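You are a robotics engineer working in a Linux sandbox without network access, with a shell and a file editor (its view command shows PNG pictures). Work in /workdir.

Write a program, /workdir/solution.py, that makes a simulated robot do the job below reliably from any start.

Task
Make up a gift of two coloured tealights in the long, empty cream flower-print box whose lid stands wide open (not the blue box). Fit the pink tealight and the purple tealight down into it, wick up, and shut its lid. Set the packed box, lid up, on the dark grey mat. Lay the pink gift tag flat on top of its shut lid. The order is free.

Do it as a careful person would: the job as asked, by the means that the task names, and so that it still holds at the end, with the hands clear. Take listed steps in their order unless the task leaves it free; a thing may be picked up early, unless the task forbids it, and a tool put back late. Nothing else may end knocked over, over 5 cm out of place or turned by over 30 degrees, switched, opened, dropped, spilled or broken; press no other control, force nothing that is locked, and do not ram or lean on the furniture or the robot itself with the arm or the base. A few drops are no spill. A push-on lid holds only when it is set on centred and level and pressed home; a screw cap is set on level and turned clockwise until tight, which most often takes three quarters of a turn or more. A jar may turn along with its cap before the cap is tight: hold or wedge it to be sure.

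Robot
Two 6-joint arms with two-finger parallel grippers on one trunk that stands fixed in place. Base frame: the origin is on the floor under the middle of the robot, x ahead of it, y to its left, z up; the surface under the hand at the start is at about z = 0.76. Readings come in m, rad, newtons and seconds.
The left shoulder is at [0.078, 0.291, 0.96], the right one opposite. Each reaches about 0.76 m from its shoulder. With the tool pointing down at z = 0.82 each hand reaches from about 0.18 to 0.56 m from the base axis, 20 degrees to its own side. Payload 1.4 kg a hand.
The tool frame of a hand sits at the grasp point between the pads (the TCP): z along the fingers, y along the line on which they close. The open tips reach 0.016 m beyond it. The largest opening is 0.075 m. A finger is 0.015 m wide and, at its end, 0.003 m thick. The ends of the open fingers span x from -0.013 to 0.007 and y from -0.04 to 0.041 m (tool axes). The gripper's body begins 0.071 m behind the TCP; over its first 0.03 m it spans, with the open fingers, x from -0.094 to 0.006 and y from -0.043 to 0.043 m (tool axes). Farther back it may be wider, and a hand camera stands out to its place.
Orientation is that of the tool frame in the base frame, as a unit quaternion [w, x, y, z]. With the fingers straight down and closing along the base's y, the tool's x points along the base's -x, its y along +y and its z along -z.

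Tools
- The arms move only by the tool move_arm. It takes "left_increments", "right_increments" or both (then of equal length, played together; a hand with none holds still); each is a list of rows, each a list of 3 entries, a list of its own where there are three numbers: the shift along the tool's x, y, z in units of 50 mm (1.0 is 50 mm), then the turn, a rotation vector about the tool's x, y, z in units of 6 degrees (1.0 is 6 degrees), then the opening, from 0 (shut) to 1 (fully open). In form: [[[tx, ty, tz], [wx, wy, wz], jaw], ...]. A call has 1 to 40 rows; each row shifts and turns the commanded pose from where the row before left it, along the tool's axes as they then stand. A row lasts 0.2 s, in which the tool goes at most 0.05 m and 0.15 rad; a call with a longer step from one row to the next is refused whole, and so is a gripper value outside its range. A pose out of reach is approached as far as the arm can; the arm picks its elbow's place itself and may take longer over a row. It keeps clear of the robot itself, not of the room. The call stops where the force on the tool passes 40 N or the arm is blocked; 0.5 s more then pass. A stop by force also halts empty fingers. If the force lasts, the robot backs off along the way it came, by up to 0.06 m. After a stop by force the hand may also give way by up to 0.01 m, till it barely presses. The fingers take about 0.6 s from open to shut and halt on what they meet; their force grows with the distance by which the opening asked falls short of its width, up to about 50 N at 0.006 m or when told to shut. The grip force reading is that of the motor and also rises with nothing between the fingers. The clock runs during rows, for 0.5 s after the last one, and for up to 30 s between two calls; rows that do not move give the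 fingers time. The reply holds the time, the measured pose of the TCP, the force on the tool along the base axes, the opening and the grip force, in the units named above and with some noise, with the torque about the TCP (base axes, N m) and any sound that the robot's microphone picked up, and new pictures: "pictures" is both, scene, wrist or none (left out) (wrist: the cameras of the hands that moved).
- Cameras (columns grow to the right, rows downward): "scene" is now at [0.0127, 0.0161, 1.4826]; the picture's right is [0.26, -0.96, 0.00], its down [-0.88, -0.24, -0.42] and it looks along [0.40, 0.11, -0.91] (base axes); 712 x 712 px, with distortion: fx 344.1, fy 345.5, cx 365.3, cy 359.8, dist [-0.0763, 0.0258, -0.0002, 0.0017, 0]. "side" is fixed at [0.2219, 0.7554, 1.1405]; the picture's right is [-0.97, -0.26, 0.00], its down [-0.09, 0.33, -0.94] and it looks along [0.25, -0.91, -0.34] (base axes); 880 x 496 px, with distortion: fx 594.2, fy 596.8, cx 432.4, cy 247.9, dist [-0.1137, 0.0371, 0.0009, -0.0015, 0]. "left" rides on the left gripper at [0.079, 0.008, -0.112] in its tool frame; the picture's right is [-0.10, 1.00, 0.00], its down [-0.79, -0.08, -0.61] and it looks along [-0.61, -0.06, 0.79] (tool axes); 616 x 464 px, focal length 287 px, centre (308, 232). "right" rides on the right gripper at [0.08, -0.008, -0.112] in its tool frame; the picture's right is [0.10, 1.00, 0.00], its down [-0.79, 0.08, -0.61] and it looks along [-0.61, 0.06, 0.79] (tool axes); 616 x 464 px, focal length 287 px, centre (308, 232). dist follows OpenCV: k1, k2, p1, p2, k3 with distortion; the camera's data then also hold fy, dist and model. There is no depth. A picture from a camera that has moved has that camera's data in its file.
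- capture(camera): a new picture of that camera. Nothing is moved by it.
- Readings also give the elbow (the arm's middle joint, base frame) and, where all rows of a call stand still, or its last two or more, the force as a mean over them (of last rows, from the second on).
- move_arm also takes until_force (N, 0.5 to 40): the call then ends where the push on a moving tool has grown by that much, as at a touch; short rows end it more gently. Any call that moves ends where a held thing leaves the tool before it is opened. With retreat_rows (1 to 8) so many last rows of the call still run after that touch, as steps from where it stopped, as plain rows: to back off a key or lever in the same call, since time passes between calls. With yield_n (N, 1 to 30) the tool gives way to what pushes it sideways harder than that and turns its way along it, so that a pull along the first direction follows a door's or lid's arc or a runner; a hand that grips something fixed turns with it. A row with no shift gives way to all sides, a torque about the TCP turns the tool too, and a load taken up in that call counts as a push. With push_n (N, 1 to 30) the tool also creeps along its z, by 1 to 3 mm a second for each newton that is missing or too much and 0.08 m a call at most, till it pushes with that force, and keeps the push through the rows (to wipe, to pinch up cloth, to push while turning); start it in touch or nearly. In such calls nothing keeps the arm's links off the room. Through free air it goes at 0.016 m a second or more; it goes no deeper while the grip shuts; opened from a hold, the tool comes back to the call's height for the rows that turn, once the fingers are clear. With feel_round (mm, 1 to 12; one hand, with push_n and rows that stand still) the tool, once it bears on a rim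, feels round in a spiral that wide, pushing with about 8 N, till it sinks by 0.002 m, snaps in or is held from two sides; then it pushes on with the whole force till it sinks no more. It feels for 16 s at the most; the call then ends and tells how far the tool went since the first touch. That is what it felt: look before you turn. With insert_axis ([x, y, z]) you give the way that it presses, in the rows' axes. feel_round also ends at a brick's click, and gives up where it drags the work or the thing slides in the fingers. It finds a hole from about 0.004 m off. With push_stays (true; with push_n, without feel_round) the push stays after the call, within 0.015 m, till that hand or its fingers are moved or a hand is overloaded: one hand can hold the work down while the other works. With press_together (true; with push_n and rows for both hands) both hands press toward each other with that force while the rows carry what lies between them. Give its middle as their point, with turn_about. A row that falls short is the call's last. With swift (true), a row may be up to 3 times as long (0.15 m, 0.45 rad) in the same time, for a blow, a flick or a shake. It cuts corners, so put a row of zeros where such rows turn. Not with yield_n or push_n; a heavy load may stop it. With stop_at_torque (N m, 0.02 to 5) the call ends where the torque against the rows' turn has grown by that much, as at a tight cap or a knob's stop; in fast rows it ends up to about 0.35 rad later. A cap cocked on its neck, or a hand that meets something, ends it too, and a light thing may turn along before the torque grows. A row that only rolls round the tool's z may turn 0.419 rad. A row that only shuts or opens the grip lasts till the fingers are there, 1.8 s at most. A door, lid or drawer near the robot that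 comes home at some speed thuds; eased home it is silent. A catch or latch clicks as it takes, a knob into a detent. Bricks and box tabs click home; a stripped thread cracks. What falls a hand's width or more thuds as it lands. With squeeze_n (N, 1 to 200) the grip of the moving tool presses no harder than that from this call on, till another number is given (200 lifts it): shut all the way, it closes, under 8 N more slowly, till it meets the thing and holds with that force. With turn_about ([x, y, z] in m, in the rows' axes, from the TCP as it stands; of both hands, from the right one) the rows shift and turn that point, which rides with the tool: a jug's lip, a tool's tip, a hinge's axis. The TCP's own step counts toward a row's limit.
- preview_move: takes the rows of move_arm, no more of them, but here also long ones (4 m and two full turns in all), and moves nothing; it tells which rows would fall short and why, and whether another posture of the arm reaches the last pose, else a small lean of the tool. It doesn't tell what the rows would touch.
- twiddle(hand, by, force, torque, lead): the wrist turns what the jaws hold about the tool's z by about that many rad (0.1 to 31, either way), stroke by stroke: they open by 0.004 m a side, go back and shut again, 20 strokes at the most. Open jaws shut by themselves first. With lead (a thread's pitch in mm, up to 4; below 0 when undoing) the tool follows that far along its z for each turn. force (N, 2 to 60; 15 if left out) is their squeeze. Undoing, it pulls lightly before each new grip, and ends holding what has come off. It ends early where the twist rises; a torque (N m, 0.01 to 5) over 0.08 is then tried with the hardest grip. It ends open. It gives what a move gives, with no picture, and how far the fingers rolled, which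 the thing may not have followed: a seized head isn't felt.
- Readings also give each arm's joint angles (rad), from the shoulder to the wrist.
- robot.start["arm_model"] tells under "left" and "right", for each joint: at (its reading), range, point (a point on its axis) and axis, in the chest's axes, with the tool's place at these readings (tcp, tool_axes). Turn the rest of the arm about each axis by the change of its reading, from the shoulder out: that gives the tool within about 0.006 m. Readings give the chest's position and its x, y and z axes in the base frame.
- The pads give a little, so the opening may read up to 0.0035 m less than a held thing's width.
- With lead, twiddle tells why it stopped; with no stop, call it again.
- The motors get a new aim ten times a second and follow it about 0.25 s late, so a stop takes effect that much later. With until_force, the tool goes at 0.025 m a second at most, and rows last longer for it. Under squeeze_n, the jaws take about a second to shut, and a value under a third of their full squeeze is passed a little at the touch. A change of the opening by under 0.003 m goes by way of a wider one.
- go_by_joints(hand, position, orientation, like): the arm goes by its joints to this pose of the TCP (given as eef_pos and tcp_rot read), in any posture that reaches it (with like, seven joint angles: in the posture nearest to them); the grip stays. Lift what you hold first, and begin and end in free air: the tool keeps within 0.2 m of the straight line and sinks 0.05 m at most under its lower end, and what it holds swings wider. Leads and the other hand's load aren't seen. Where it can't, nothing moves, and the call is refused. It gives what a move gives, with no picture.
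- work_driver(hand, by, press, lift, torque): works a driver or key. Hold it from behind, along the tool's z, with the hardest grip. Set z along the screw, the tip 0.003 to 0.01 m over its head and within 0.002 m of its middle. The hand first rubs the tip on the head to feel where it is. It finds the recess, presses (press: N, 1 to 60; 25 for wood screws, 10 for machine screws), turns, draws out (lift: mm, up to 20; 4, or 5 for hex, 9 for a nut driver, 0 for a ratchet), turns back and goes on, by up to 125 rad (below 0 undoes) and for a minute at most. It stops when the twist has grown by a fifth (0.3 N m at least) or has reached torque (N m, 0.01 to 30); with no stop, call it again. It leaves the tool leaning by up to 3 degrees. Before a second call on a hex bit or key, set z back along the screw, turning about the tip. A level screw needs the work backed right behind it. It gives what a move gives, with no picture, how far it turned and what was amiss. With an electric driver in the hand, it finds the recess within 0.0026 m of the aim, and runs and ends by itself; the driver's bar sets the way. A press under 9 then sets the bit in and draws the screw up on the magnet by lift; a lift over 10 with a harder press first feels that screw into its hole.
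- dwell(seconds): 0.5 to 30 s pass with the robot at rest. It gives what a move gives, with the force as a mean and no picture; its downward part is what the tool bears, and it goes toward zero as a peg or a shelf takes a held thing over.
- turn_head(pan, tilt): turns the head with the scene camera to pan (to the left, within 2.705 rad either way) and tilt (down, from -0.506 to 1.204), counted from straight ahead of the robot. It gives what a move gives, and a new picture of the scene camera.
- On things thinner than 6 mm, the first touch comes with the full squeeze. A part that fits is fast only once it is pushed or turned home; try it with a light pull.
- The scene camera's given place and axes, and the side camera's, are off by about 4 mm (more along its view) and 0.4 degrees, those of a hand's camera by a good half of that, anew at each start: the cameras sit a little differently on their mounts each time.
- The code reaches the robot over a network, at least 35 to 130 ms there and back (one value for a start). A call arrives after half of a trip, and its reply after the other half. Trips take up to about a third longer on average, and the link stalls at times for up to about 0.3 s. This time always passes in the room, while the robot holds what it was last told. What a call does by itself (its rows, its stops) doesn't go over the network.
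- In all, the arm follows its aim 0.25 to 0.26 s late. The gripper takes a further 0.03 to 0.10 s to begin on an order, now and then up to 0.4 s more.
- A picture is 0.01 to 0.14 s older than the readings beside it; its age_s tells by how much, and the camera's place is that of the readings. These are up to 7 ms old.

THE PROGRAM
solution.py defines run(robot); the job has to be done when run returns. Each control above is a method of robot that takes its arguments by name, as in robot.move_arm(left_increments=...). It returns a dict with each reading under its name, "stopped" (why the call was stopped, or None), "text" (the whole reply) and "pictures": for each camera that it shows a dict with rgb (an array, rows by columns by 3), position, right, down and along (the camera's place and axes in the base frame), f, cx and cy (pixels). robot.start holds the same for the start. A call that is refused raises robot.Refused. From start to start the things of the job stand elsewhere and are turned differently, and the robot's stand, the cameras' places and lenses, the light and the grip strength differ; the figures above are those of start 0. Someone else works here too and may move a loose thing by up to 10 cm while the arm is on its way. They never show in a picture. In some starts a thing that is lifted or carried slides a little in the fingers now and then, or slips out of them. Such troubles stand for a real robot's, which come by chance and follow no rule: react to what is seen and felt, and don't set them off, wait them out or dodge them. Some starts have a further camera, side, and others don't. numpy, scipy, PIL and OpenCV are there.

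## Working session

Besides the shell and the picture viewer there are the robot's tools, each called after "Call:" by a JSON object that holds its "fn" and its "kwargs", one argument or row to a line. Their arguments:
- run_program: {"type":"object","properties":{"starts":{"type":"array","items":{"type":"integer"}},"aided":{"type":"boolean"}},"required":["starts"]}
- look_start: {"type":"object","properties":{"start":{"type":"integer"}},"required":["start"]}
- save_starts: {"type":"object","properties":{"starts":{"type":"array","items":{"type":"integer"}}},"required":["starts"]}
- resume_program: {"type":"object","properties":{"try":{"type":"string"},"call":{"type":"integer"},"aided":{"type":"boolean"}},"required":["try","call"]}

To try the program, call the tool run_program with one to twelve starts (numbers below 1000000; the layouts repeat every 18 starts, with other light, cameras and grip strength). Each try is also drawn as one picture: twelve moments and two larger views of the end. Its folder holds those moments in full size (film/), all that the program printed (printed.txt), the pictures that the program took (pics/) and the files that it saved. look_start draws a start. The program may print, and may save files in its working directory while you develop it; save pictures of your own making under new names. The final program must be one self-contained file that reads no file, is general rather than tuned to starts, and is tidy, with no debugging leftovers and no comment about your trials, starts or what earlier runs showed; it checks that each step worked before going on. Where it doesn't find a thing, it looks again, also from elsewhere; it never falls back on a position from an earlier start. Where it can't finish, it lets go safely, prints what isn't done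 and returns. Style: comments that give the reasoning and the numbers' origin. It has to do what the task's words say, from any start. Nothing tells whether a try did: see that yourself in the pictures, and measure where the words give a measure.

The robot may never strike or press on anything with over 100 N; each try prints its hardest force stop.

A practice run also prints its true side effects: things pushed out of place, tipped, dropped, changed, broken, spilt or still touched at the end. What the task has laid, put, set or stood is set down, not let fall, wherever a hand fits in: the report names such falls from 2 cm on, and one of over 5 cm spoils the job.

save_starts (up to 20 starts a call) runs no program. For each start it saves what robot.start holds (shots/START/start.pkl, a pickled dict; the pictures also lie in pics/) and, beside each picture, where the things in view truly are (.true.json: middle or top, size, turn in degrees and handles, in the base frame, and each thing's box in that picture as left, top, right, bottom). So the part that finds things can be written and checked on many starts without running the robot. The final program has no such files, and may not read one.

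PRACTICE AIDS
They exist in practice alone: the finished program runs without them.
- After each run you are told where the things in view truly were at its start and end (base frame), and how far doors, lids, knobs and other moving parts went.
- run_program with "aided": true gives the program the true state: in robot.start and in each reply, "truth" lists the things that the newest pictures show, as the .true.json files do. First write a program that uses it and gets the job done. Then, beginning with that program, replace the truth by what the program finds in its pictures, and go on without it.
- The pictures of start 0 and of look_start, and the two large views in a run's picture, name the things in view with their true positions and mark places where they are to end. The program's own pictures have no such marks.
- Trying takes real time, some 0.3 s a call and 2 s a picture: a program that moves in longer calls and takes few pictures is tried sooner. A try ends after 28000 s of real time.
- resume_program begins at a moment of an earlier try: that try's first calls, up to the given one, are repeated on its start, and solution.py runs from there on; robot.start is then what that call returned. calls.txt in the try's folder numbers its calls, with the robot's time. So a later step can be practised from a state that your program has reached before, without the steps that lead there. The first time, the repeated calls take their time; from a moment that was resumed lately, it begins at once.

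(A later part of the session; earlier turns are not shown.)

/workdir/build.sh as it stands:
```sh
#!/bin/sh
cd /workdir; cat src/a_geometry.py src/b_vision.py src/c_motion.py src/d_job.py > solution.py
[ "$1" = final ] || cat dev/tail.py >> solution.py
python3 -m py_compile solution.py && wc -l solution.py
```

```bash
cd /workdir && sed -n 1,330p src/d_job.py
```

```text
# ---------------------------------------------------------------------------------------------
# The job
# ---------------------------------------------------------------------------------------------

HEAD_POSES = ((0, 1.05), (0.45, 1.05), (-0.45, 1.05), (0, 1.2), (0, 0.85))      # pan, tilt
# A search's score for the right thing and for its best rival on the desk lie either side of these.
LEAST_SCORE = {"mat": 0.6, "box": 0.68, "tag": 0.82, "pink": 0.72, "purple": 0.76}
MOST_SURPRISE = 25      # chi-squared; six degrees of freedom pass it once in three thousand
REACH = 0.72            # from a shoulder's axis, with the hand leaning as far as it can
CARRY_HEIGHT = 0.032    # over the flat things on the desk, and low enough for a slip to do no harm
EMPTY_HEIGHT = 0.08     # over the open lid


def is_good(fit):
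    """A thing in its place shows three quarters of its edges or more; one elsewhere, up to a half."""
    return fit.support >= 0.65 and fit.surprise < MOST_SURPRISE


def best_fit(world, view, name):
    """In a hand's picture edges are sought close by, and also as far off as the belief allows.

    That is at least 20 pixels, some 10 mm, and for the box no more: its edges are too easily confused.
    """
    schedules = [(3, 2, 2, 1.5)] + [(12, 5, 3, 2, 1.5)] * (name == "mat")
    if view.q is not None:
        far = 20 if name in ("box", "fingers") else int(np.clip(3 * world.blur(view, name), 20, 90))
        schedules = [(6, 4, 3, 2.5), (far, 9, 5, 3, 2.5)]
    return best_of(world.fit(view, name, reaches) for reaches in schedules)


def best_of(fits):
    return max(fits, key=lambda fit: (is_good(fit), fit.support))


class Job:
    def __init__(self, robot):
        self.robot = robot
        self.arms = {side: Arm(robot, side) for side in SIDES}
        self.world = World()
        self.calibrated = False
        self.missing = THINGS   # what the last survey did not find
        self.packed = {}        # the tealights seen to sit in the box: their poses in its frame
        self.grip = None        # by which the held thing was taken
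        self.origin = None      # where it lay
        self.bench = None       # where the open box was set down to be packed
        self.overview = None    # the last picture of the whole desk

    # ----- moving

    def tool(self, side):
        return self.world.tool(side, self.arms[side].q)

    def held(self, side):
        return next((name for name, holder in self.world.holder.items() if holder == side), None)

    def line(self, side, *tools, step, pressing=False):
        """Take the tool straight through these true poses, by step a row."""
        tools = [self.tool(side), *tools]
        path = [self.world.readings(side, tool)[0] for a, b in zip(tools, tools[1:]) for tool in between(a, b, step)]
        self.arms[side].follow(np.clip(path, JOINT_LOW + 0.02, JOINT_HIGH - 0.02), pressing)
        self.world.note_posture(side, self.arms[side].q)

    def travel(self, side, goal):
        """Swing the joints evenly to the goal; rise over what is in the way and swerve round the chest."""
        world, name, start = self.world, self.held(side), self.tool(side)
        points, floor, step = hand_points(self.arms[side].jaw * FULL_OPENING), EMPTY_HEIGHT, 0.04
        if name:
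            points = np.vstack([hand_points(self.arms[side].opening),
                                apply(world.hold(name), thing_points(name, world.lid))])
            floor, step = CARRY_HEIGHT, 0.02
        first, last = self.arms[side].q, world.readings(side, goal)[0]
        tools, detours = [], []
        for t in np.linspace(0, 1, 2 + int(np.abs(last - first).max() / (2 * step))):
            tool = world.tool(side, first + (last - first) * t)
            tool[2, 3] = start[2, 3] + (goal[2, 3] - start[2, 3]) * t
            detour = Z * max(0, TABLE + floor - apply(tool, points)[:, 2].min())
            for _ in range(40):     # 12 mm is the arm's error in motion; body_gap has its own on top
                there = shifted(tool, detour)
                cramped = (plate_gap(apply(there, points)) < 0.012
                           or body_gap(side, world.readings(side, there)[0]) < 0.03)
                if not cramped and world.gap(apply(there, points)) > 0.012:
                    break
                detour = detour + (X if cramped else Z) * 0.005
            tools.append(tool)
            detours.append(detour)
        self.line(side, *(shifted(tool, np.max(detours[max(0, k - 1):k + 2], axis=0)) for k, tool in enumerate(tools)),
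                  goal, step=step)

    def park(self, side):
        """Out to its side and 0.2 m over the desk, an arm hides nothing and is clear of the other."""
        swing = SIDES[side] * 70 * DEG
        tool = hand_pose(apply(pose(shoulder(side), Z * swing), X * 0.27), swing, 0)
        if np.linalg.norm(self.tool(side)[:3, 3] - tool[:3, 3]) > 0.03:
            self.travel(side, tool)

    def use(self, side):
        for other in SIDES:
            if other != side:
                self.park(other)

    # ----- seeing

    def hand_view(self, side):
        """A still row lets the arm come to rest, since the picture is older than the readings."""
        arm = self.arms[side]
        reply = arm.send([[[0, 0, 0], [0, 0, 0], arm.jaw]], pictures="wrist")
        self.world.note_posture(side, arm.q)
        self.world.let_lid_swing()
        return View(side, reply["pictures"][side], arm.q, arm.opening)

    def support_height(self, name, place):
        """The height of what lies under a place, and how unsure that is: the pad is not mapped."""
        world = self.world
        if name == "tag" and "box" in world.anchor and not self.lid_open():
            if np.all(np.abs(apply(inverse(world.thing("box")), place[:3, 3])[:2]) < np.array(BOX[:2]) / 2):
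                return world.thing("box")[2, 3] + HINGE[2] + WALL, 0.002
        if name == "mat":
            return TABLE, 0.0005
        if "mat" in world.anchor:
            if np.all(np.abs(apply(inverse(world.thing("mat")), place[:3, 3])[:2]) < np.array(MAT[:2]) / 2):
                return TABLE + MAT[2], 0.002
        return TABLE + PAD / 2, 0.003

    def believe(self, fit):
        """Take a thing's edges into the belief if they are where the belief allows."""
        if is_good(fit):
            self.world = fit.world
        return is_good(fit)

    def refit(self, view, name):
        return self.believe(best_fit(self.world, view, name))

    def lid_fits(self, view, angles):
        """The box fitted with its lid starting from each of these angles, in degrees."""
        for angle in angles:
            world = self.world.fork()
            world.put("box", world.thing("box"), (0.004, 0.004, 0.0007, 0.005, 0.005, 0.05, 0.1), angle * DEG)
            yield best_fit(world, view, "box")

    def supposing(self, name, place):
        """A copy of the belief in which a thing lies roughly at this place."""
        world, tilt = self.world.fork(), 0.004 if name == "mat" else 0.03
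        height, spread = self.support_height(name, place)
        world.put(name, pose((*place[:2, 3], height), Z * yaw_of(place)), (0.02, 0.02, spread, tilt, tilt, 0.2, 0.1))
        return world

    def sightings(self, view, name, centre, reach, least, heading=None):
        """Fits at the places that a search proposes, each as if the thing had been put there anew."""
        camera = self.world.camera(view)
        foot = self.world.thing(name)[2, 3] if name in self.world.anchor else TABLE + PAD / 2
        for score, place in search(view, camera, name, centre, reach, foot, self.world.lid, heading):
            if score > least and min(distance(place, pose(shoulder(side))) for side in SIDES) < REACH:
                # The search took the height for granted, so slide along the ray to the right one.
                rise = self.support_height(name, place)[0] - foot
                place[:3, 3] += (place[:3, 3] - camera[:3, 3]) * rise / (foot - camera[2, 3])
                yield best_fit(self.supposing(name, place), view, name)

    def locate(self, view, name):
        """Seek a thing where it was, within the 10 cm by which someone may have moved it, and anywhere."""
        if name in self.world.anchor:
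            place, stay = self.world.thing(name), best_fit(self.world, view, name)
            fits = [stay._replace(support=stay.support + 0.15)]     # a new place must be clearly better
            if stay.support < 0.85 or not is_good(stay):
                # Mat and box may hide each other by half, and close by they have no rivals.
                least = LEAST_SCORE[name] * (0.55 if name in ("mat", "box") else 1)
                fits += self.sightings(view, name, place[:2, 3], 0.13, least, yaw_of(place))
                fits += [best_fit(self.supposing(name, place), view, name)] * (name == "mat")
            if self.believe(best_of(fits)):
                return True
        return any(map(self.believe, self.sightings(view, name, (0.42, 0), 0.62, LEAST_SCORE[name])))

    def loosen(self, name, shift, foot=None):
        """Allow for what a touch may have done to a thing, which still lies level on its support."""
        place = self.world.thing(name)
        place = pose((*place[:2, 3], place[2, 3] if foot is None else foot), Z * yaw_of(place))
        self.world.put(name, place, [shift, shift, 0.0007, 0.005, 0.005, shift / 0.08, 0.1])

    def see_held(self, view, name):
        """Between flat pads a thing can slide and pivot, but not move along their line."""
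        hold, side = self.world.hold(name), self.world.holder[name]
        closing = np.abs(hold[1, :3])
        for slid in (1, 4):
            shift = slid * np.array([0.0015, 0.0015, 0.0025]) * (1 - closing) + 0.0005
            self.world.put(name, hold, [*shift, *(0.02 + slid * 0.06 * closing), 0.1], holder=side)
            fit = best_fit(self.world, view, name)
            if self.believe(fit) or fit.seen < 10:      # wholly hidden, it is taken to sit as before
                return True
        return False

    def see_others(self, view, skip):
        """Things seen by the way refine the arm's errors; a wrong match would spoil them, so be strict."""
        for name in THINGS:
            if name != skip and self.world.holder.get(name, "") is None and self.world.blur(view, name) < 8:
                fit = best_fit(self.world, view, name)
                if fit.seen >= 25 and fit.support > 0.8 and fit.surprise < 15:
                    self.world = fit.world

    def see_wanted(self, view, name, roughly):
        """A small shift is simply followed; a lid may have swung, and a fallen thing may lie aslant."""
        before = self.world.thing(name)
        fits = [best_fit(self.world, view, name)]
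        if not is_good(fits[-1]):
            self.loosen(name, 0.005)
            fits.append(best_fit(self.world, view, name))
        if not is_good(fits[-1]) and name == "box" and self.lid_open():
            fits += self.lid_fits(view, range(75, 136, 15))
        if not is_good(fits[-1]) and name not in ("mat", "box"):
            self.world.put(name, before, (0.005, 0.005, 0.005, 0.2, 0.2, 0.1, 0))
            fits.append(best_fit(self.world, view, name))
        fit = best_of(fits)
        found = self.believe(fit) or (roughly and (fit.support > 0.5 or fit.seen < 20))
        return found and distance(before, self.world.thing(name)) < 0.015

    def look(self, side, wanted=None, roughly=False):
        """Update all that the hand's camera shows. The wanted thing must be there, and not have moved.

        Where its rough place will do, it is enough that the picture does not speak against it.
        """
        view, name = self.hand_view(side), self.held(side)
        if name and not self.see_held(view, name):
            raise Setback(f"the {name} is not seen in the hand")
        self.see_others(view, skip=wanted)
        if wanted and not self.see_wanted(view, wanted, roughly):
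            raise Setback(f"the {wanted} is not where it was")
        return view

    def desk_views(self):
        """Pictures of the desk: from the head turned several ways, then from each hand."""
        for pan, tilt in HEAD_POSES:
            view = View("scene", self.robot.turn_head(pan=pan, tilt=tilt)["pictures"]["scene"])
            if (pan, tilt) == HEAD_POSES[0]:
                self.overview = view
            yield view
        for side, sign in SIDES.items():
            for swing in (25, -15, -50):
                tip = apply(pose(shoulder(side), Z * sign * swing * DEG), (0.3, 0, -0.03))
                self.travel(side, hand_pose(tip, sign * swing * DEG, 0))
                yield self.hand_view(side)
            self.park(side)

    def survey(self):
        """With both arms out of the way, find everything that is not packed."""
        for side in SIDES:
            self.park(side)
        self.missing = [name for name in THINGS if name not in self.packed]
        for view in self.desk_views():
            for _ in range(2):      # a thing that is found explains what it hides of the others
                self.missing = [name for name in self.missing if not self.locate(view, name)]
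            if not self.missing:
                return
        raise Setback("not found: " + ", ".join(self.missing))

    def doubt(self):
        """Forget what was learnt of arms and cameras, and keep only roughly where the things are."""
        old, self.world, self.calibrated = self.world, World(self.world.lid), False
        for name in THINGS:
            if name in old.anchor:
                self.world = self.supposing(name, old.thing(name))

    def calibrate(self, side):
        """The open fingers show the camera's mount, and the level mat shows the joints' offsets.

        Three postures as unlike as can be tell the offsets apart. Until then the hand may be
        0.03 m off, so it keeps well over the desk.
        """
        self.use(side)
        self.arms[side].jaw = 1.0
        for name in ("mat", "tag"):
            options = viewpoints(self.world, side, self.world.thing(name)[:3, 3], 0.1)
            if options:
                break
        visited, views = [self.arms[side].q], []
        while options and len(views) < 3:
            if len(visited) > len(views) + 3:
                raise Setback(f"the {name} is not where it was")
            q, tool = max(options, key=lambda option: min(np.linalg.norm(option[0] - q) for q in visited))
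            visited.append(q)
            self.travel(side, tool)
            view = self.hand_view(side)
            if self.refit(view, name):
                self.see_others(view, skip=name)
                views.append(view)
        # The dark fingers show best where the mat is not behind them.
        for view in sorted(views, key=lambda view: -best_fit(self.world, view, "fingers").support)[:1]:
            self.refit(view, "fingers")

    # ----- handling

    def take(self, side, name, grip, tool):
        """Look twice on the way down, since the thing may be moved until the last moment."""
        arm = self.arms[side]

        def over(height):
            return shifted(self.world.thing(name) @ tool, Z * height)

        self.use(side)
        arm.jaw = grip.opening / FULL_OPENING
        self.travel(side, over(LOOK_HEIGHT))
        self.look(side, name)
        self.line(side, over(NEAR_HEIGHT), step=0.01)
        self.look(side, name)
        self.settle(side, over(NEAR_HEIGHT))
        self.line(side, over(-grip.press), step=0.005, pressing=grip.press > 0)
        arm.grip(0, squeeze_n=grip.squeeze)
        if abs(arm.opening - grip.width) > 0.004:       # the pads give by up to 3.5 mm
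            self.loosen(name, 0.005)
            raise Setback(f"the {name} is not between the fingers")
        arm.lost = False
        self.grip, self.origin, lifted = grip, self.world.thing(name), over(0.034)
        hold = inverse(self.tool(side)) @ self.world.thing(name) @ tool @ inverse(grip.tool)
        hold[1, 3] = inverse(grip.tool)[1, 3]           # the closing jaws have centred it
        self.world.put(name, hold, [0] * 7, holder=side)
        self.line(side, lifted, step=0.007)
        self.look(side)

    def settle(self, side, tool):
        """Correct a small error while nothing touches; under 1.5 mm the friction makes it a lottery."""
        for _ in range(2):
            error = inverse(self.tool(side)) @ tool
            if np.linalg.norm(error[:3, 3]) > 0.0015 or np.linalg.norm(turn_of(error)) > 1 * DEG:
                self.line(side, tool, step=0.003)

    def release(self, side, foot):
        """Open a little and draw back: from a tealight along the tilted fingers, else straight up."""
        name = self.held(side)
        self.loosen(name, 0.003, foot)
        self.arms[side].grip(self.grip.release)
        tool = self.tool(side)
        self.line(side, shifted(tool, (-tool[:3, 2] if name in LIGHTS else Z) * 0.05), step=0.01)
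```

```bash
cd /workdir && sed -n 330,700p src/d_job.py
```

```text
        self.line(side, shifted(tool, (-tool[:3, 2] if name in LIGHTS else Z) * 0.05), step=0.01)

    def put(self, side, name, goals):
        """Aim the thing, not the hand: each look shows anew how it sits in the fingers."""
        goal = best_put(self.world, side, name, self.grip._replace(tool=inverse(self.world.hold(name))), goals)[1]
        if goal is None:
            raise Setback(f"the {name} cannot be put down as it is held")
        fine = name in LIGHTS and goal.parent == "box"      # box and tag hide much of what they go on

        def at(shift):
            return shifted(place_of(self.world, goal)[0], shift) @ inverse(self.world.hold(name))

        self.travel(side, at(place_of(self.world, goal)[1]))
        self.look(side, goal.parent, roughly=not fine)
        near = Z * (NEAR_HEIGHT if name in LIGHTS else 0.01)    # a tealight's goal is 15 mm under the rim
        self.line(side, at(near + Z * 0.006), at(near), step=0.006)
        self.look(side, "box" if fine else None)
        self.settle(side, at(near))
        self.line(side, at(-Z * (0 if fine else 0.001)), step=0.003, pressing=True)
        self.release(side, place_of(self.world, goal)[0][2, 3])
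        if goal.parent:
            self.loosen(goal.parent, 0.002)

    def carry(self, name, goals):
        """Carry a thing to the best of the goals and tell by which hand; or to a stop on the way."""
        takes = takes_for(self.world, name)
        take = direct = best_carry(self.world, name, takes, goals)[1]
        if direct is None:
            take, goals = self.plan_stop(name, takes, goals)
        _, side, grip, tool = take
        self.take(side, name, grip, tool)
        self.put(side, name, goals)
        return side if direct else None

    def bare_places(self, name):
        """Forty places on the bare desk, near the middle, with room for the fingers round the thing."""
        headings = [0] if name in LIGHTS else range(0, 360 if name == "box" else 180, 30)
        places = [pose((x, y, TABLE), Z * heading * DEG) for x in np.arange(0.24, 0.47, 0.04)
                  for y in np.arange(-0.28, 0.41, 0.04) for heading in headings]
        points = thing_points(name, self.world.lid)
        room = self.overview.room(self.world.camera(self.overview), np.array([apply(p, points) for p in places]))
        places = [place for place, least in zip(places, room.min(axis=1)) if least > 0.022]
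        return sorted(places, key=lambda place: distance(place, pose((0.32, 0, 0))))[:40]

    def plan_stop(self, name, takes, goals):
        """The take and the goals for a stop from where a hand can bring the thing to its goals."""
        best = math.inf, None, None
        for place in self.bare_places(name):
            stops = [Goal(None, place @ turn, Z * 0.03, 0) for turn in turns_for(name)]
            cost, take = best_carry(self.world, name, takes, stops)
            if cost < best[0]:
                future = self.world.fork()
                future.put(name, place, [0] * 7)
                cost += best_carry(future, name, takes_for(future, name), goals)[0]
            if cost < best[0]:
                best = cost, take, stops
        if best[1] is None:
            raise Setback(f"no hand can bring the {name} to its place")
        return best[1:]

    def free_hands(self):
        """Set a held thing back where it was taken, open the jaws a little and rise."""
        for side, arm in self.arms.items():
            name = self.held(side)
            if name and self.is_held(side):
                tool = self.origin @ inverse(self.world.hold(name))
                self.travel(side, shifted(tool, Z * 0.03))
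                self.line(side, shifted(tool, -Z * 0.001), step=0.004, pressing=True)
                self.release(side, self.origin[2, 3])
            elif name:      # it has slipped out and lies somewhere below
                self.loosen(name, 0.02, self.support_height(name, self.world.thing(name))[0])
            if arm.jaw == 0:
                arm.grip(arm.opening + 0.012)

    def is_held(self, side):
        arm = self.arms[side]
        arm.grip(0)
        return not arm.lost and abs(arm.opening - self.grip.width) < 0.004

    # ----- the steps

    def lid_open(self):
        return self.world.lid != 0

    def in_frame(self, parent, name):
        return inverse(self.world.thing(parent)) @ self.world.thing(name)

    def box_is_set(self):
        """Its middle is well inside the mat, whose half width is 0.05 m, and it stands level."""
        box = self.in_frame("mat", "box")
        return math.hypot(*box[:2, 3]) < 0.03 and tilt_of(box) < 4 * DEG

    def tag_is_laid(self):
        """Its middle is over the inner half of the lid, at the lid's height, and it lies flat."""
        tag = self.in_frame("box", "tag")
        return (abs(tag[0, 3]) < 0.04 and abs(tag[1, 3]) < 0.01 and abs(tag[2, 3] - HINGE[2]) < 0.006
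                and tilt_of(tag) < 6 * DEG)

    def set_box(self):
        """On the mat; but where that is too near the chest for the work, the open box goes to the desk."""
        lights = [name for name in LIGHTS if name not in self.packed]
        goals = box_goals(self.world, mat_goals(self.world.thing("mat")), lights + ["tag"])
        if not goals and self.lid_open():
            goals = box_goals(self.world, [Goal(None, place, Z * 0.03, 0) for place in self.bare_places("box")], lights)
        if not goals:
            raise Setback("there is no place for the box where the hands can work")
        if self.carry("box", goals):
            self.bench = self.world.thing("box")

    def inspect(self, *names):
        """Note which of these tealights sit flat on the box's floor.

        Seen aslant over the front wall, one that rides high shows out of line with the walls.
        """
        box, options = self.world.thing("box"), []
        for side in SIDES:
            for q, tool in viewpoints(self.world, side, box[:3, 3], 0.075):
                eye = apply(inverse(box) @ tool, HAND_BALLS[0, :3])
                cost = np.linalg.norm(eye - (0, 0.1, 0.14)) + 0.02 * np.linalg.norm(q - self.arms[side].q)
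                options.append((cost, side, tool))
        _, side, tool = min(options, key=lambda option: option[0])
        self.use(side)
        self.arms[side].jaw = 1.0
        self.travel(side, tool)
        for name in names:
            self.world.forget(name)
            self.packed.pop(name, None)
        view = self.look(side, "box")
        box = self.world.thing("box")
        for name in names:
            score, place = search(view, self.world.camera(view), name, box[:2, 3], 0.09, box[2, 3] + WALL, 0)[0]
            self.world.put(name, place, (0.005, 0.003, 0.004, 0.1, 0.1, 0, 0))
            if score < 0.4 or not self.refit(view, name):
                self.world.forget(name)
                continue
            light = self.in_frame("box", name)
            # Lying on a wall, it would be 19 mm higher on that side.
            if abs(light[0, 3]) < 0.066 and abs(light[1, 3]) < 0.005 and light[2, 3] < 0.005 and tilt_of(light) < 10 * DEG:
                self.packed[name] = light
                self.world.forget(name)

    def pack(self, name):
        if np.all(np.abs(self.in_frame("box", name)[:2, 3]) < np.array(BOX[:2]) / 2):
            self.inspect(name)      # it has slipped into the box, perhaps well
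            if name not in self.world.anchor:
                return
        landings = [LANDING, -LANDING]
        for other in self.packed.values():      # a tealight and a finger's room from the other one
            landings = [x for x in (other[0, 3] + 2 * LANDING, other[0, 3] - 2 * LANDING) if abs(x) < 0.05]
            landings = landings or [-math.copysign(0.05, other[0, 3])]
        if self.carry(name, light_goals(landings, (0, 0.002, 0.004))):
            self.inspect(name, *self.packed)

    def shut_lid(self):
        """One fingertip swings the lid over and presses it home; the other passes before the box."""
        _, side, tool = best_lid_hand(self.world)
        if side is None:
            raise Setback("no hand reaches the lid")
        arm = self.arms[side]

        def at(shift):
            return self.world.thing("box") @ shifted(tool, shift)

        self.use(side)
        arm.jaw = 1.0
        self.travel(side, at(LID_PATH[0]))
        self.look(side, "box")
        self.settle(side, at(LID_PATH[0]))
        self.line(side, at(LID_PATH[1]), step=0.008)
        arm.heard = ""
        self.line(side, *map(at, LID_PATH[2:]), step=0.004, pressing=True)
        if "click" not in arm.heard:
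            self.line(side, at(LID_PATH[-1] - Z * 0.004), step=0.002, pressing=True)
        self.line(side, at(LID_PATH[-1] + Z * 0.06), step=0.01)
        # A lid that has not caught may stand anywhere; the angle that fits the picture best tells.
        angles = [0] if "click" in arm.heard else range(0, 136, 15)
        self.world = best_of(self.lid_fits(self.hand_view(side), angles)).world
        self.loosen("box", 0.002)

    def lay_tag(self):
        side = self.carry("tag", tag_goals())
        if side:
            self.look(side, "tag")

    def to_do(self):
        """What is still to be done, in order: (words, step)."""
        missing = [name for name in THINGS
                   if name in self.missing or not (name in self.world.anchor or name in self.packed)]
        if missing:
            return [("finding the " + ", ".join(missing), self.survey)]
        at_hand = self.bench is not None and distance(self.bench, self.world.thing("box")) < 0.02
        steps = [("bringing the open box within reach", self.set_box, at_hand or not self.lid_open())]
        steps += [(f"packing the {name} tealight", lambda name=name: self.pack(name), name in self.packed)
                  for name in LIGHTS]
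        steps += [("shutting the lid", self.shut_lid, not self.lid_open()),
                  ("setting the box on the mat", self.set_box, self.box_is_set()),
                  ("laying the tag on the lid", self.lay_tag, self.tag_is_laid())]
        return [(words, step) for words, step, done in steps if not done]


def run(robot):
    job = Job(robot)
    setbacks = 0
    for _ in range(30):
        try:
            job.free_hands()
            if setbacks == 3:       # three in a row are no chance, so the belief is at fault
                job.doubt()
            job.survey()
            if not job.calibrated:
                for side in SIDES:
                    job.calibrate(side)
                job.calibrated = True
                job.survey()
            steps = job.to_do()
            if not steps:
                print("The gift is made up.")
                return
            steps[0][1]()
            setbacks = 0
        except (Setback, robot.Refused) as setback:
            print("Looking afresh:", setback)
            setbacks += 1
            if setbacks == 6:
                break
    for step in (job.free_hands, lambda: job.park("left"), lambda: job.park("right")):
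        try:
            step()
        except (Setback, robot.Refused) as setback:
            print("While letting go:", setback)
    print("Not done:", "; ".join(words for words, _ in job.to_do()))
```

```bash
cd /workdir && sed -n 266,279p src/b_vision.py; cat dev/tail.py; echo -----; cat dev/x_drop.py; echo ----; cat dev/chk.sh; cat dev/ov6.py; ls dev runs | head -120
```

```text
    def layer(height):
        if height not in layers:
            pixels = view.project(camera_pose, np.dstack([cells, np.full(cells.shape[:2], foot + height)]))
            grey = cv2.GaussianBlur(view.pick(view.bright, pixels), (0, 0), 0.6)
            seen = cv2.erode(view.pick(view.clear, pixels), np.ones((5, 5)))
            colour = view.flowers(pixels, step) if kind == "box" and not lid else view.pick(like, pixels)
            layers[height] = colour, [g * seen for g in np.gradient(grey)]
        return layers[height]

    template = []       # point, what counts there (0: colour, 1: edge along x, 2: along y), weight
    if kind == "box" and lid:
        end, side, tip = BOX[0] / 2, BOX[1] / 2, apply(lid_frame(lid), Y * LID_WIDTH)
        flap = apply(lid_frame(lid), (0, LID_WIDTH, -FLAP))


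# ===== DEV LOGGING (not part of the final program)
import pickle, time, traceback, builtins
np.set_printoptions(precision=1, suppress=True, linewidth=220)
_OUT = open('out.txt', 'w'); _LOG = []; _ST = {'t': 0, 'n': 0, 'truth': None, 'job': None}
def _say(*a): _OUT.write(' '.join(map(str, a)) + '\n'); _OUT.flush()
def print(*a): builtins.print(*a); _say('PRINT', *a)
class _Robot:
    def __init__(s, r): s.r = r; s.start = r.start; s.Refused = r.Refused
    def __getattr__(s, k):
        def f(**kw):
            o = getattr(s.r, k)(**kw); _ST['n'] += 1; _ST['t'] = o.get('t', _ST['t']); _ST['o'] = o
            if o.get('pictures'): _ST['truth'] = o.get('truth')
            if o.get('heard') or o.get('stopped'): _say('   !!', _ST['n'], o.get('heard'), o.get('stopped'))
            for l in o.get('text', '').split('\n'):
                if not l.startswith(('left_', 'right_', 'chest', 't:', 'head', 'left joints', 'right joints', 'picture')) and l.strip(): _say('   TEXT', _ST['n'], l[:250])
            return o
        return f
def _wrap(cls, name, before=None, after=None):
    f = getattr(cls, name)
    def g(s, *a, **k):
        b = before(s, *a, **k) if before else None
        r = f(s, *a, **k)
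        if after: after(s, r, b, *a, **k)
        return r
    setattr(cls, name, g)
for _n in ('survey', 'calibrate', 'set_box', 'pack', 'inspect', 'shut_lid', 'lay_tag', 'release', 'plan_stop'):
    _wrap(Job, _n, lambda s, *a, _n=_n, **k: _say(f"== {_n} {[x for x in a if isinstance(x,str)]} call {_ST['n']} t={_ST['t']:.0f}"))
_wrap(Job, 'take', lambda s, side, name, grip, tool: _say(f"== take {side} {name} lean {math.degrees(math.acos(-grip.tool[2,2])):.0f} at {grip.tool[:3,3]*1000} call {_ST['n']}"))
_wrap(Job, 'put', lambda s, side, name, goals: _say(f"== put {side} {name} call {_ST['n']}"))
def _line(s, r, b, side, *tools, **k):
    T = s.tool(side); G = tools[-1]
    _say(f"   {_ST['n']} line {side[0]} to {G[:3,3]*1000} err {(T[:3,3]-G[:3,3])*1000} rot {turn_of(T@inverse(G))/DEG} f {_ST['o'][side+'_ft_force']} w {s.arms[side].opening}")
_wrap(Job, 'line', None, _line)
_wrap(Arm, 'grip', lambda s, *a, **k: forward(s.side, s.q), lambda s, r, b, *a, **k: _say(f"   {_ST['n']} grip {a} -> {s.opening} moved {(forward(s.side, s.q) - b)[:3,3]*1000} f {_ST['o'][s.side+'_ft_force']}"))
def _truth(name, near):
    n = {'mat': 'piercing mat', 'box': 'flowered gift box', 'tag': 'chipboard tag'}.get(name, 'tealight')
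    c = [t for t in _ST['truth'] or [] if t['name'] == n and 'centre' in t]
    if not c: return ''
    t = min(c, key=lambda t: np.linalg.norm(np.array(t['centre'][:2]) - near[:2, 3]))
    return f"truth-est {(np.r_[t['centre'][:2], t['foot_top_z'][0]] - near[:3,3])*1000} tilt {t.get('tilt')}"
_best_fit = best_fit
def best_fit(s, view, name):
    r = _best_fit(s, view, name)
    r.seen >= 10 and _say(f"      fit {_ST['n']} {view.camera} {name} {r.support:.2f}/{r.seen} s{r.surprise:.0f}" + ('' if name == 'fingers' else
      f" d {(r.world.thing(name)[:3,3]-s.thing(name)[:3,3])*1000} at {r.world.thing(name)[:3,3]*1000} tilt {tilt_of(r.world.thing(name))/DEG:.1f}" + (f" yaw {yaw_of(r.world.thing(name))/DEG:.1f}" if name not in LIGHTS else '') + (f" lid {r.world.lid/DEG:.0f}" if name == 'box' else '') + ' ' + _truth(name, r.world.thing(name))) + ('' if is_good(r) else ' BAD'))
    return r
_search = search
def search(view, cam, kind, *a, **k):
    r = _search(view, cam, kind, *a, **k); _say(f"      search {kind}", *[f"{s:.2f}@{p[0,3]:.3f},{p[1,3]:.3f}" for s, p in r]); return r
def _keep(s, r, b, *a, **k): _LOG.append((_ST['n'], r.camera, r.q, r.opening, s.world.fork().__dict__, dict(s.packed), _ST['truth']))
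_wrap(Job, 'hand_view', None, _keep)
_wrap(Job, 'inspect', None, lambda s, r, b, *a: _say('   packed', {k: (v[:3, 3] * 1000, round(tilt_of(v) / DEG, 1)) for k, v in s.packed.items()}))
_run = run
def run(robot):
    t0 = time.process_time()
    try: _run(_Robot(robot))
    except Exception: _say(traceback.format_exc()); raise
    finally: _say(f"END t={_ST['t']:.0f} cpu={time.process_time()-t0:.0f}"); pickle.dump(_LOG, open('worlds.pkl', 'wb'))
-----

# my own faults, to try the recovery: chosen by the layout
_PLANS = {(0.312, 0.180): [('box', 'mid'), ('pink', 'over'), ('tag', 'over')],
          (0.288, 0.065): [('pink', 'miss'), ('purple', 'near'), ('tag', 'edge')],
          (0.290, 0.095): [('box', 'over'), ('pink', 'mid'), ('purple', 'miss2')],
          (0.299, 0.052): [('pink', 'miss2'), ('purple', 'over'), ('tag', 'mid')]}
_put = Job.put; _F = {}
def _faulty(s, side, name, goals):
    if 'plan' not in _F:
        m = s.world.thing('mat')[:2, 3]; _F['plan'] = dict(_PLANS[min(_PLANS, key=lambda k: np.linalg.norm(m - k))])
    mode = _F['plan'].pop(name, None)
    if mode is None: return _put(s, side, name, goals)
    _say('PRINT FAULT', name, mode)
    if mode.startswith('miss'):
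        off = 0.007 if mode == 'miss' else -0.007
        return _put(s, side, name, [g._replace(place=pose((0, off, 0.008)) @ g.place) for g in goals])
    goal = best_put(s.world, side, name, s.grip._replace(tool=inverse(s.world.hold(name))), goals)[1]
    P, ap = place_of(s.world, goal); T = shifted(P, ap) @ inverse(s.world.hold(name))
    if mode == 'mid':
        a, b = s.arms[side].q, s.world.readings(side, T)[0]; z = s.tool(side)[2, 3]
        T = s.world.tool(side, (a + b) / 2); T[2, 3] = z + 0.01
    if mode == 'edge': T = shifted(T, s.world.thing('box')[:3, 1] * 0.028)
    if mode == 'near': T = shifted(P, Z * 0.035) @ inverse(s.world.hold(name))
    s.travel(side, T); arm = s.arms[side]
    arm.grip(arm.opening + 0.014); arm.grip(0); arm.lost = True
    raise Setback('dropped on purpose')
Job.put = _faulty
----
#!/bin/sh
# the notable lines of runs: chk.sh 027
for f in /workdir/runs/$1_*/out.txt; do echo "### $f"; grep "PRINT\|!!\|out of reach\|packed\|END\|plan_stop\|Trace" $f | grep -v "click" | cut -c1-170; echo "BAD hand fits: $(grep -v 'scene\|fingers' $f | grep -c BAD), max force $(grep -o ' f \[[^]]*\]' $f | tr -d 'f[]' | awk -F, '{m=sqrt($1*$1+$2*$2+$3*$3); if(m>M)M=m} END{print M}')"; done
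# ov6.py name run:call(hand) | run:call:scenefile ... overlay of edge support, auto-cropped
exec(open('/workdir/dev/ov.py').read().split("if __name__")[0])
def scene(p):
    pic=json.load(open(p[:-4]+'.json'));pic['rgb']=cv2.imread(p)[...,::-1];return View('scene',pic),pic['rgb']
name=sys.argv[1];ims=[];S=int(os.environ.get('S',480))
for a in sys.argv[2:]:
    run,n,*sc=a.split(':');R=load('runs/'+run);view,w,rgb=get(R,int(n))
    if sc:
        view,rgb=scene(f'runs/{run}/pics/{sc[0]}_scene.png')
        pl=w.thing(name);w.put(name,pose((*pl[:2,3],0.769),Z*yaw_of(pl)),[0.004,0.004,0.0007,0.005,0.005,0.04,0.1])
        for o in THINGS:
            if w.holder.get(o): w.forget(o)
    f=w.fit(view,name,(3,2,2,1.5) if sc else (6,4,3,2.5));w=f.world
    eye=apply(inverse(w.thing(name)),w.camera(view)[:3,3])
    p,d,l=sample_edges(outline(name,eye,w.lid),0.004)
    px=lambda p:view.project(w.camera(view),apply(w.thing(name),with_lid(p,l,w.lid)))
    h=w.hidden(view,apply(w.thing(name),with_lid(p,l,w.lid)),name)
    here=px(p);t=px(p+d*1e-4)-here;nn=t[:,::-1]*(1,-1)/np.linalg.norm(t,axis=1)[:,None]
    lo,hi=here[~h].min(0),here[~h].max(0);c=(lo+hi)/2;k=S/((hi-lo).max()*1.15)
    M=np.float32([[k,0,S/2-k*c[0]],[0,k,S/2-k*c[1]]])
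    im=cv2.warpAffine(np.ascontiguousarray(rgb[...,::-1]),M,(S,S),flags=cv2.INTER_CUBIC)
    im=np.uint8(255*(im/255.)**0.8)
    g=view.find_edges(name,here,nn,1.5 if sc else 2.5)
    for (u,v),hh,gg in zip(here@M[:,:2].T+M[:,2],h,g):
        if not hh: cv2.circle(im,(int(round(u)),int(round(v))),1 if abs(gg)<(1.3 if sc else 2) else 2,(0,255,0) if abs(gg)<(1.3 if sc else 2) else (0,0,255),-1)
    cv2.putText(im,f"{a} {f.support:.2f} lid {w.lid/DEG:.0f}",(3,14),0,0.5,(0,255,255),1);ims.append(im)
cols=int(os.environ.get('COLS',3))
while len(ims)%cols: ims.append(ims[0]*0)
cv2.imwrite('v/m.png',np.vstack([np.hstack(ims[i:i+cols]) for i in range(0,len(ims),cols)]))
dev:
cal.py
ch.py
chk.sh
col.py
crop.py
e1.py
e10.py
e11.py
e12.py
e13.py
e14.py
e15.py
e16.py
e2.py
e3.py
e4.py
e5.py
e6.py
e7.py
e8.py
e9.py
ed.py
f1.py
f2.py
f3.py
fitkin.py
geo.py
kin0.py
layouts.py
lib0.py
lib1.py
lib2.py
lib3.py
mkcal.py
mont.py
off.py
ov.py
ov2.py
ov3.py
ov4.py
ov5.py
ov6.py
p1.py
p2.py
p3.py
pl.py
pv.py
r1.py
r2.py
r3.py
r4.py
s1.py
s2.py
s3.py
t.py
t1.py
t2.py
t3.py
t4.py
t5.py
t6.py
tail.py
truepose.py
x_drop.py
x_tag.py

runs:
002_start0
003_start0
003_start13
004_start0
005_start0
006_start0
007_start0
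008_start0
009_start0
010_start0
011_start0
012_start0
013_start0
014_start13
015_start1
015_start15
015_start16
015_start4
015_start8
015_start9
016_start0
017_start0
018_start4
019_start4
020_start4
021_start4
022_start0
022_start4
023_start0
023_start1
023_start4
023_start8
024_start0
025_start0
025_start1
025_start3
025_start8
026_start0
027_start16
027_start2
027_start3
027_start5
028_start10
028_start12
028_start15
028_start6
028_start7
028_start9
029_start26
029_start29
029_start31
029_start32
```

```bash
cd /workdir && ./build.sh && python3 dev/ov6.py box 029_start26:47 029_start26:43 030_start6:51 028_start10:76 029_start29:70
```

```text
1646 solution.py
```

View /workdir/v/m.png

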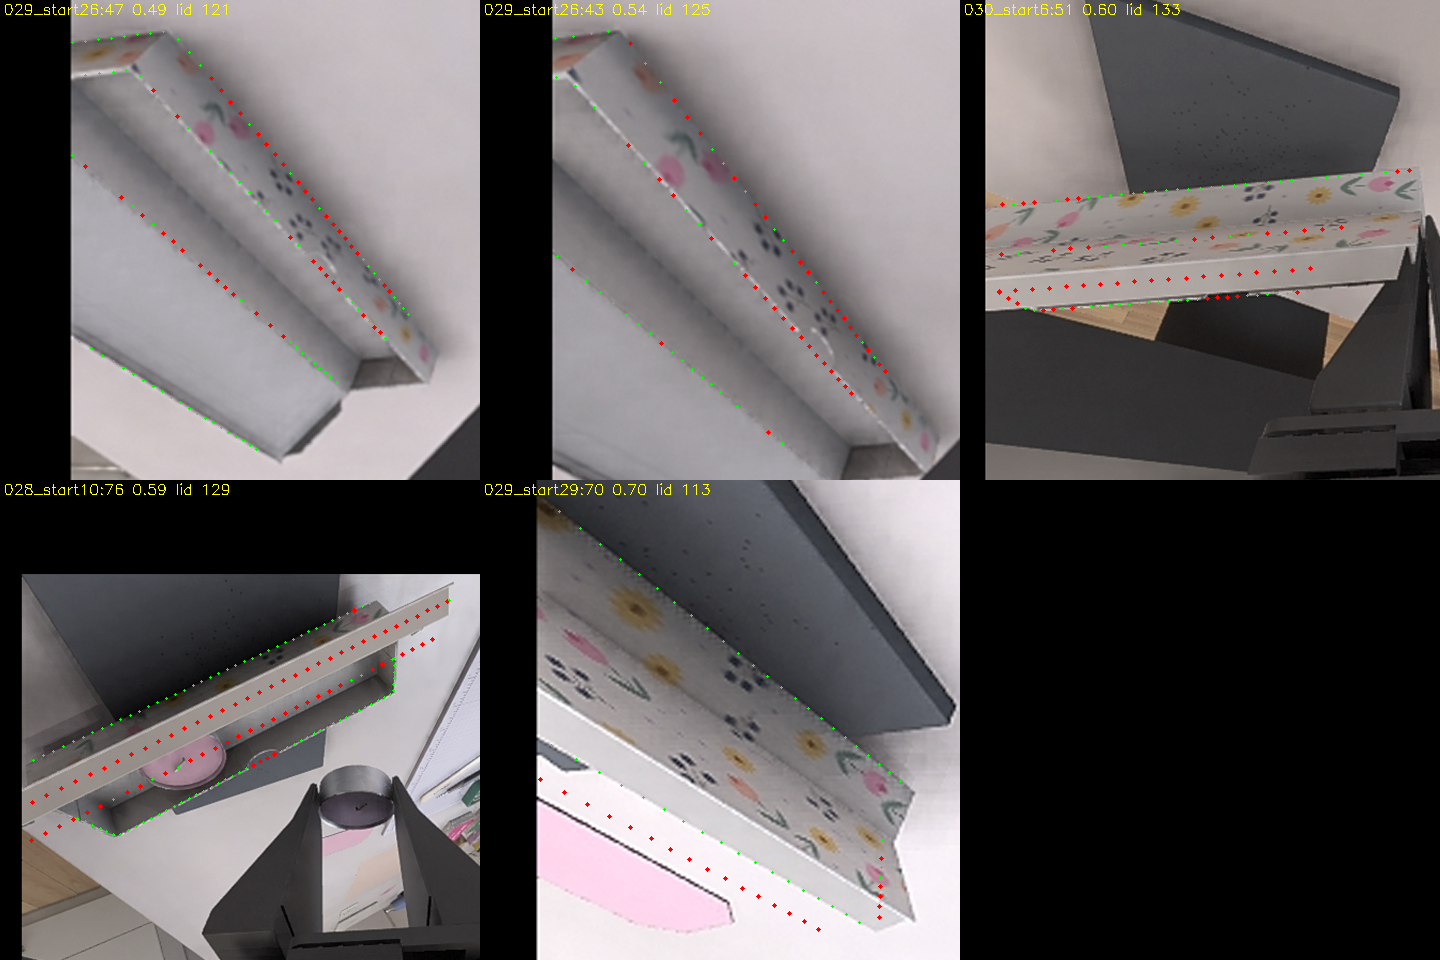

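```bash
cd /workdir && ls runs/030_start5 runs/030_start0; for r in 030_start0 030_start5 030_start6 030_start7; do echo "## $r"; grep -n "PRINT" runs/$r/out.txt | cut -c1-150; done; grep -n "tag" runs/030_start5/out.txt | tail -8 | cut -c1-220; for r in 025_start1 025_start3 027_start3; do echo "## $r"; grep -n -B6 -A3 "left the tool" runs/$r/out.txt | cut -c1-170 | head -24; done
```

```text
runs/030_start0:
calls.txt
film
film.png
out.txt
pics
printed.txt
solution.py
worlds.pkl

runs/030_start5:
calls.txt
film
film.png
out.txt
pics
printed.txt
solution.py
worlds.pkl
## 030_start0
63:PRINT FAULT box mid
67:PRINT Looking afresh: dropped on purpose
95:PRINT Looking afresh: the box is not where it was
160:PRINT FAULT pink over
164:PRINT Looking afresh: dropped on purpose
262:PRINT Looking afresh: the pink is not where it was
356:PRINT Looking afresh: the pink is not where it was
452:PRINT Looking afresh: not found: pink
546:PRINT Looking afresh: not found: pink
641:PRINT Looking afresh: not found: pink
642:PRINT Not done: finding the pink
## 030_start5
108:PRINT FAULT pink miss
153:PRINT FAULT purple near
157:PRINT Looking afresh: dropped on purpose
221:PRINT FAULT tag edge
225:PRINT Looking afresh: dropped on purpose
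240:PRINT Looking afresh: no hand can bring the tag to its place
252:PRINT Looking afresh: no hand can bring the tag to its place
312:PRINT Looking afresh: no hand can bring the tag to its place
324:PRINT Looking afresh: no hand can bring the tag to its place
336:PRINT Looking afresh: no hand can bring the tag to its place
337:PRINT Not done: laying the tag on the lid
## 030_start6
64:PRINT FAULT box over
68:PRINT Looking afresh: dropped on purpose
105:PRINT Looking afresh: the box is not seen in the hand
182:PRINT FAULT pink mid
186:PRINT Looking afresh: dropped on purpose
266:PRINT FAULT purple miss2
361:PRINT The gift is made up.
## 030_start7
105:PRINT FAULT pink miss2
210:PRINT Looking afresh: the purple is not where it was
235:PRINT FAULT purple over
239:PRINT Looking afresh: dropped on purpose
371:PRINT Looking afresh: not found: purple
410:PRINT Looking afresh: not found: purple
454:PRINT Looking afresh: not found: purple
498:PRINT Looking afresh: not found: purple
542:PRINT Looking afresh: not found: purple
586:PRINT Looking afresh: not found: purple
587:PRINT Not done: finding the purple
322:== lay_tag [] call 132 t=401
323:== plan_stop ['tag'] call 132 t=401
324:PRINT Looking afresh: no hand can bring the tag to its place
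333:      fit 133 scene tag 1.00/24 s4 d [-0.4  0.2  0.4] at [269.7  46.5 770.4] tilt 2.3 yaw 134.7 truth-est [-4.7 -2.5 -1.4] tilt 34
334:== lay_tag [] call 133 t=402
335:== plan_stop ['tag'] call 133 t=402
336:PRINT Looking afresh: no hand can bring the tag to its place
337:PRINT Not done: laying the tag on the lid
## 025_start1
235-      fit 115 right tag 1.00/35 s0 d [ 0. -0. -0.] at [ 311.9 -186.6  761.4] tilt 1.0 yaw 151.6 truth-est [ 1.1  1.6 -1.4] tilt 0
236-   116 line r to [ 312.  -186.3  799.4] err [-1.2  0.8 -1.4] rot [-0.   0.5  0.3] f [-1.3, 0.1, 1.2] w 0.066
237-   117 line r to [ 312.  -186.3  799.4] err [0.9 0.1 0.3] rot [ 0.1 -0.3 -0. ] f [2.5, 1.1, -1.0] w 0.066
238-   118 line r to [ 312.  -186.3  773.4] err [0.7 0.  5.1] rot [ 0.2 -0.5 -0.3] f [-3.1, -1.6, 6.8] w 0.0661
239-   119 grip (0,) -> 0.0493 moved [ 2.   2.6 -0.3] f [-2.5, -0.2, 4.6]
240-   120 line r to [ 312.  -186.3  811.4] err [1.6 0.5 0.7] rot [ 0.2 -0.4 -0.1] f [-0.1, 0.3, -1.5] w 0.0482
241:   !! 121 None stopped in row 1 (right hand): the held thing left the tool; the commanded pose is now the measured one
242:   TEXT 121 stopped in row 1 (right hand): the held thing left the tool; the commanded pose is now the measured one
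243:PRINT Looking afresh: the right arm stopped: stopped in row 1 (right hand): the held thing left the tool; the commanded pose is now the measured one
244-   122 grip (0,) -> 0.0084 moved [ 0.1 -0.3  0.1] f [2.1, 1.9, -0.4]
245-   123 grip (0.0204,) -> 0.0202 moved [-0.1  0.3 -0.1] f [-0.1, 0.8, -0.2]
246-== survey [] call 123 t=312
## 025_start3
355-      fit 164 right tag 1.00/19 s4 d [-0.7 -0.7  2.4] at [243.9 107.9 825.5] tilt 1.5 yaw -30.4 truth-est [ 8.1  3.1 -4.5] tilt 1
356-      fit 164 right mat 0.93/59 s1 d [ 0.  -0.   0.1] at [227.3 101.9 760.1] tilt 0.0 yaw 107.8 truth-est [ 7.7  3.1 -0.1] tilt 0
357-      fit 164 right box 0.58/31 s0 d [-0.1 -0.   0.1] at [243.7 106.8 769.1] tilt 0.0 yaw 149.1 lid 0 truth-est [14.3 -0.8 -0.1] tilt 0 BAD
358-      fit 164 right box 0.65/31 s0 d [ 0.6 -0.8  0. ] at [244.4 106.  769. ] tilt 0.0 yaw 148.9 lid 0 truth-est [13.6 -0.   0. ] tilt 0 BAD
359-PRINT Looking afresh: the box is not where it was
360-   165 grip (0,) -> 0.0492 moved [-0.1  0.  -0.1] f [1.0, -0.4, 0.4]
361:   !! 166 None stopped in row 8 (right hand): the held thing left the tool; the commanded pose is now the measured one
362:   TEXT 166 stopped in row 8 (right hand): the held thing left the tool; the commanded pose is now the measured one
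363:PRINT Looking afresh: the right arm stopped: stopped in row 8 (right hand): the held thing left the tool; the commanded pose is now the measured one
364-   167 grip (0,) -> 0.0147 moved [-0.2  1.8  1.5] f [1.5, 0.8, 1.6]
365-   168 grip (0.0267,) -> 0.0264 moved [ 1.1 -0.2 -0.3] f [0.0, -1.7, 0.0]
366-== survey [] call 168 t=502
## 027_start3
218-   104 line r to [ 295.6 -228.7  798.5] err [-0.4 -0.2 -0.4] rot [-0.   0.5  0.1] f [-3.6, -1.7, 0.6] w 0.0663
219-   105 line r to [ 295.6 -228.7  772.5] err [ 0.7 -0.1  5.3] rot [ 0.  -0.2  0.1] f [-1.4, -1.1, 7.4] w 0.0663
220-   106 grip (0,) -> 0.0493 moved [-1.7  0.5 -0.2] f [-1.3, -0.3, 8.1]
221-   107 line r to [ 295.6 -228.7  810.5] err [1.2 0.4 0.4] rot [ 0.   0.  -0.3] f [1.7, 0.9, -3.4] w 0.0493
222-      fit 108 right tag 1.00/18 s3 d [-0.9  0.1 -0.6] at [ 296.3 -228.1  793.5] tilt 1.1 yaw 65.0 truth-est [ 1.7  1.1 -0.5] tilt 1
223-== put right tag call 108
224:   !! 109 None stopped in row 16 (right hand): the held thing left the tool; the commanded pose is now the measured one
225:   TEXT 109 stopped in row 16 (right hand): the held thing left the tool; the commanded pose is now the measured one
226:PRINT Looking afresh: the right arm stopped: stopped in row 16 (right hand): the held thing left the tool; the commanded pose is now the measured one
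227-   110 grip (0,) -> 0.0042 moved [-0.6 -0.3 -0.5] f [-1.1, -0.5, -1.0]
228-   111 grip (0.0162,) -> 0.0157 moved [ 0.1 -0.2  0.1] f [1.2, 0.5, -1.3]
229-== survey [] call 111 t=303
```

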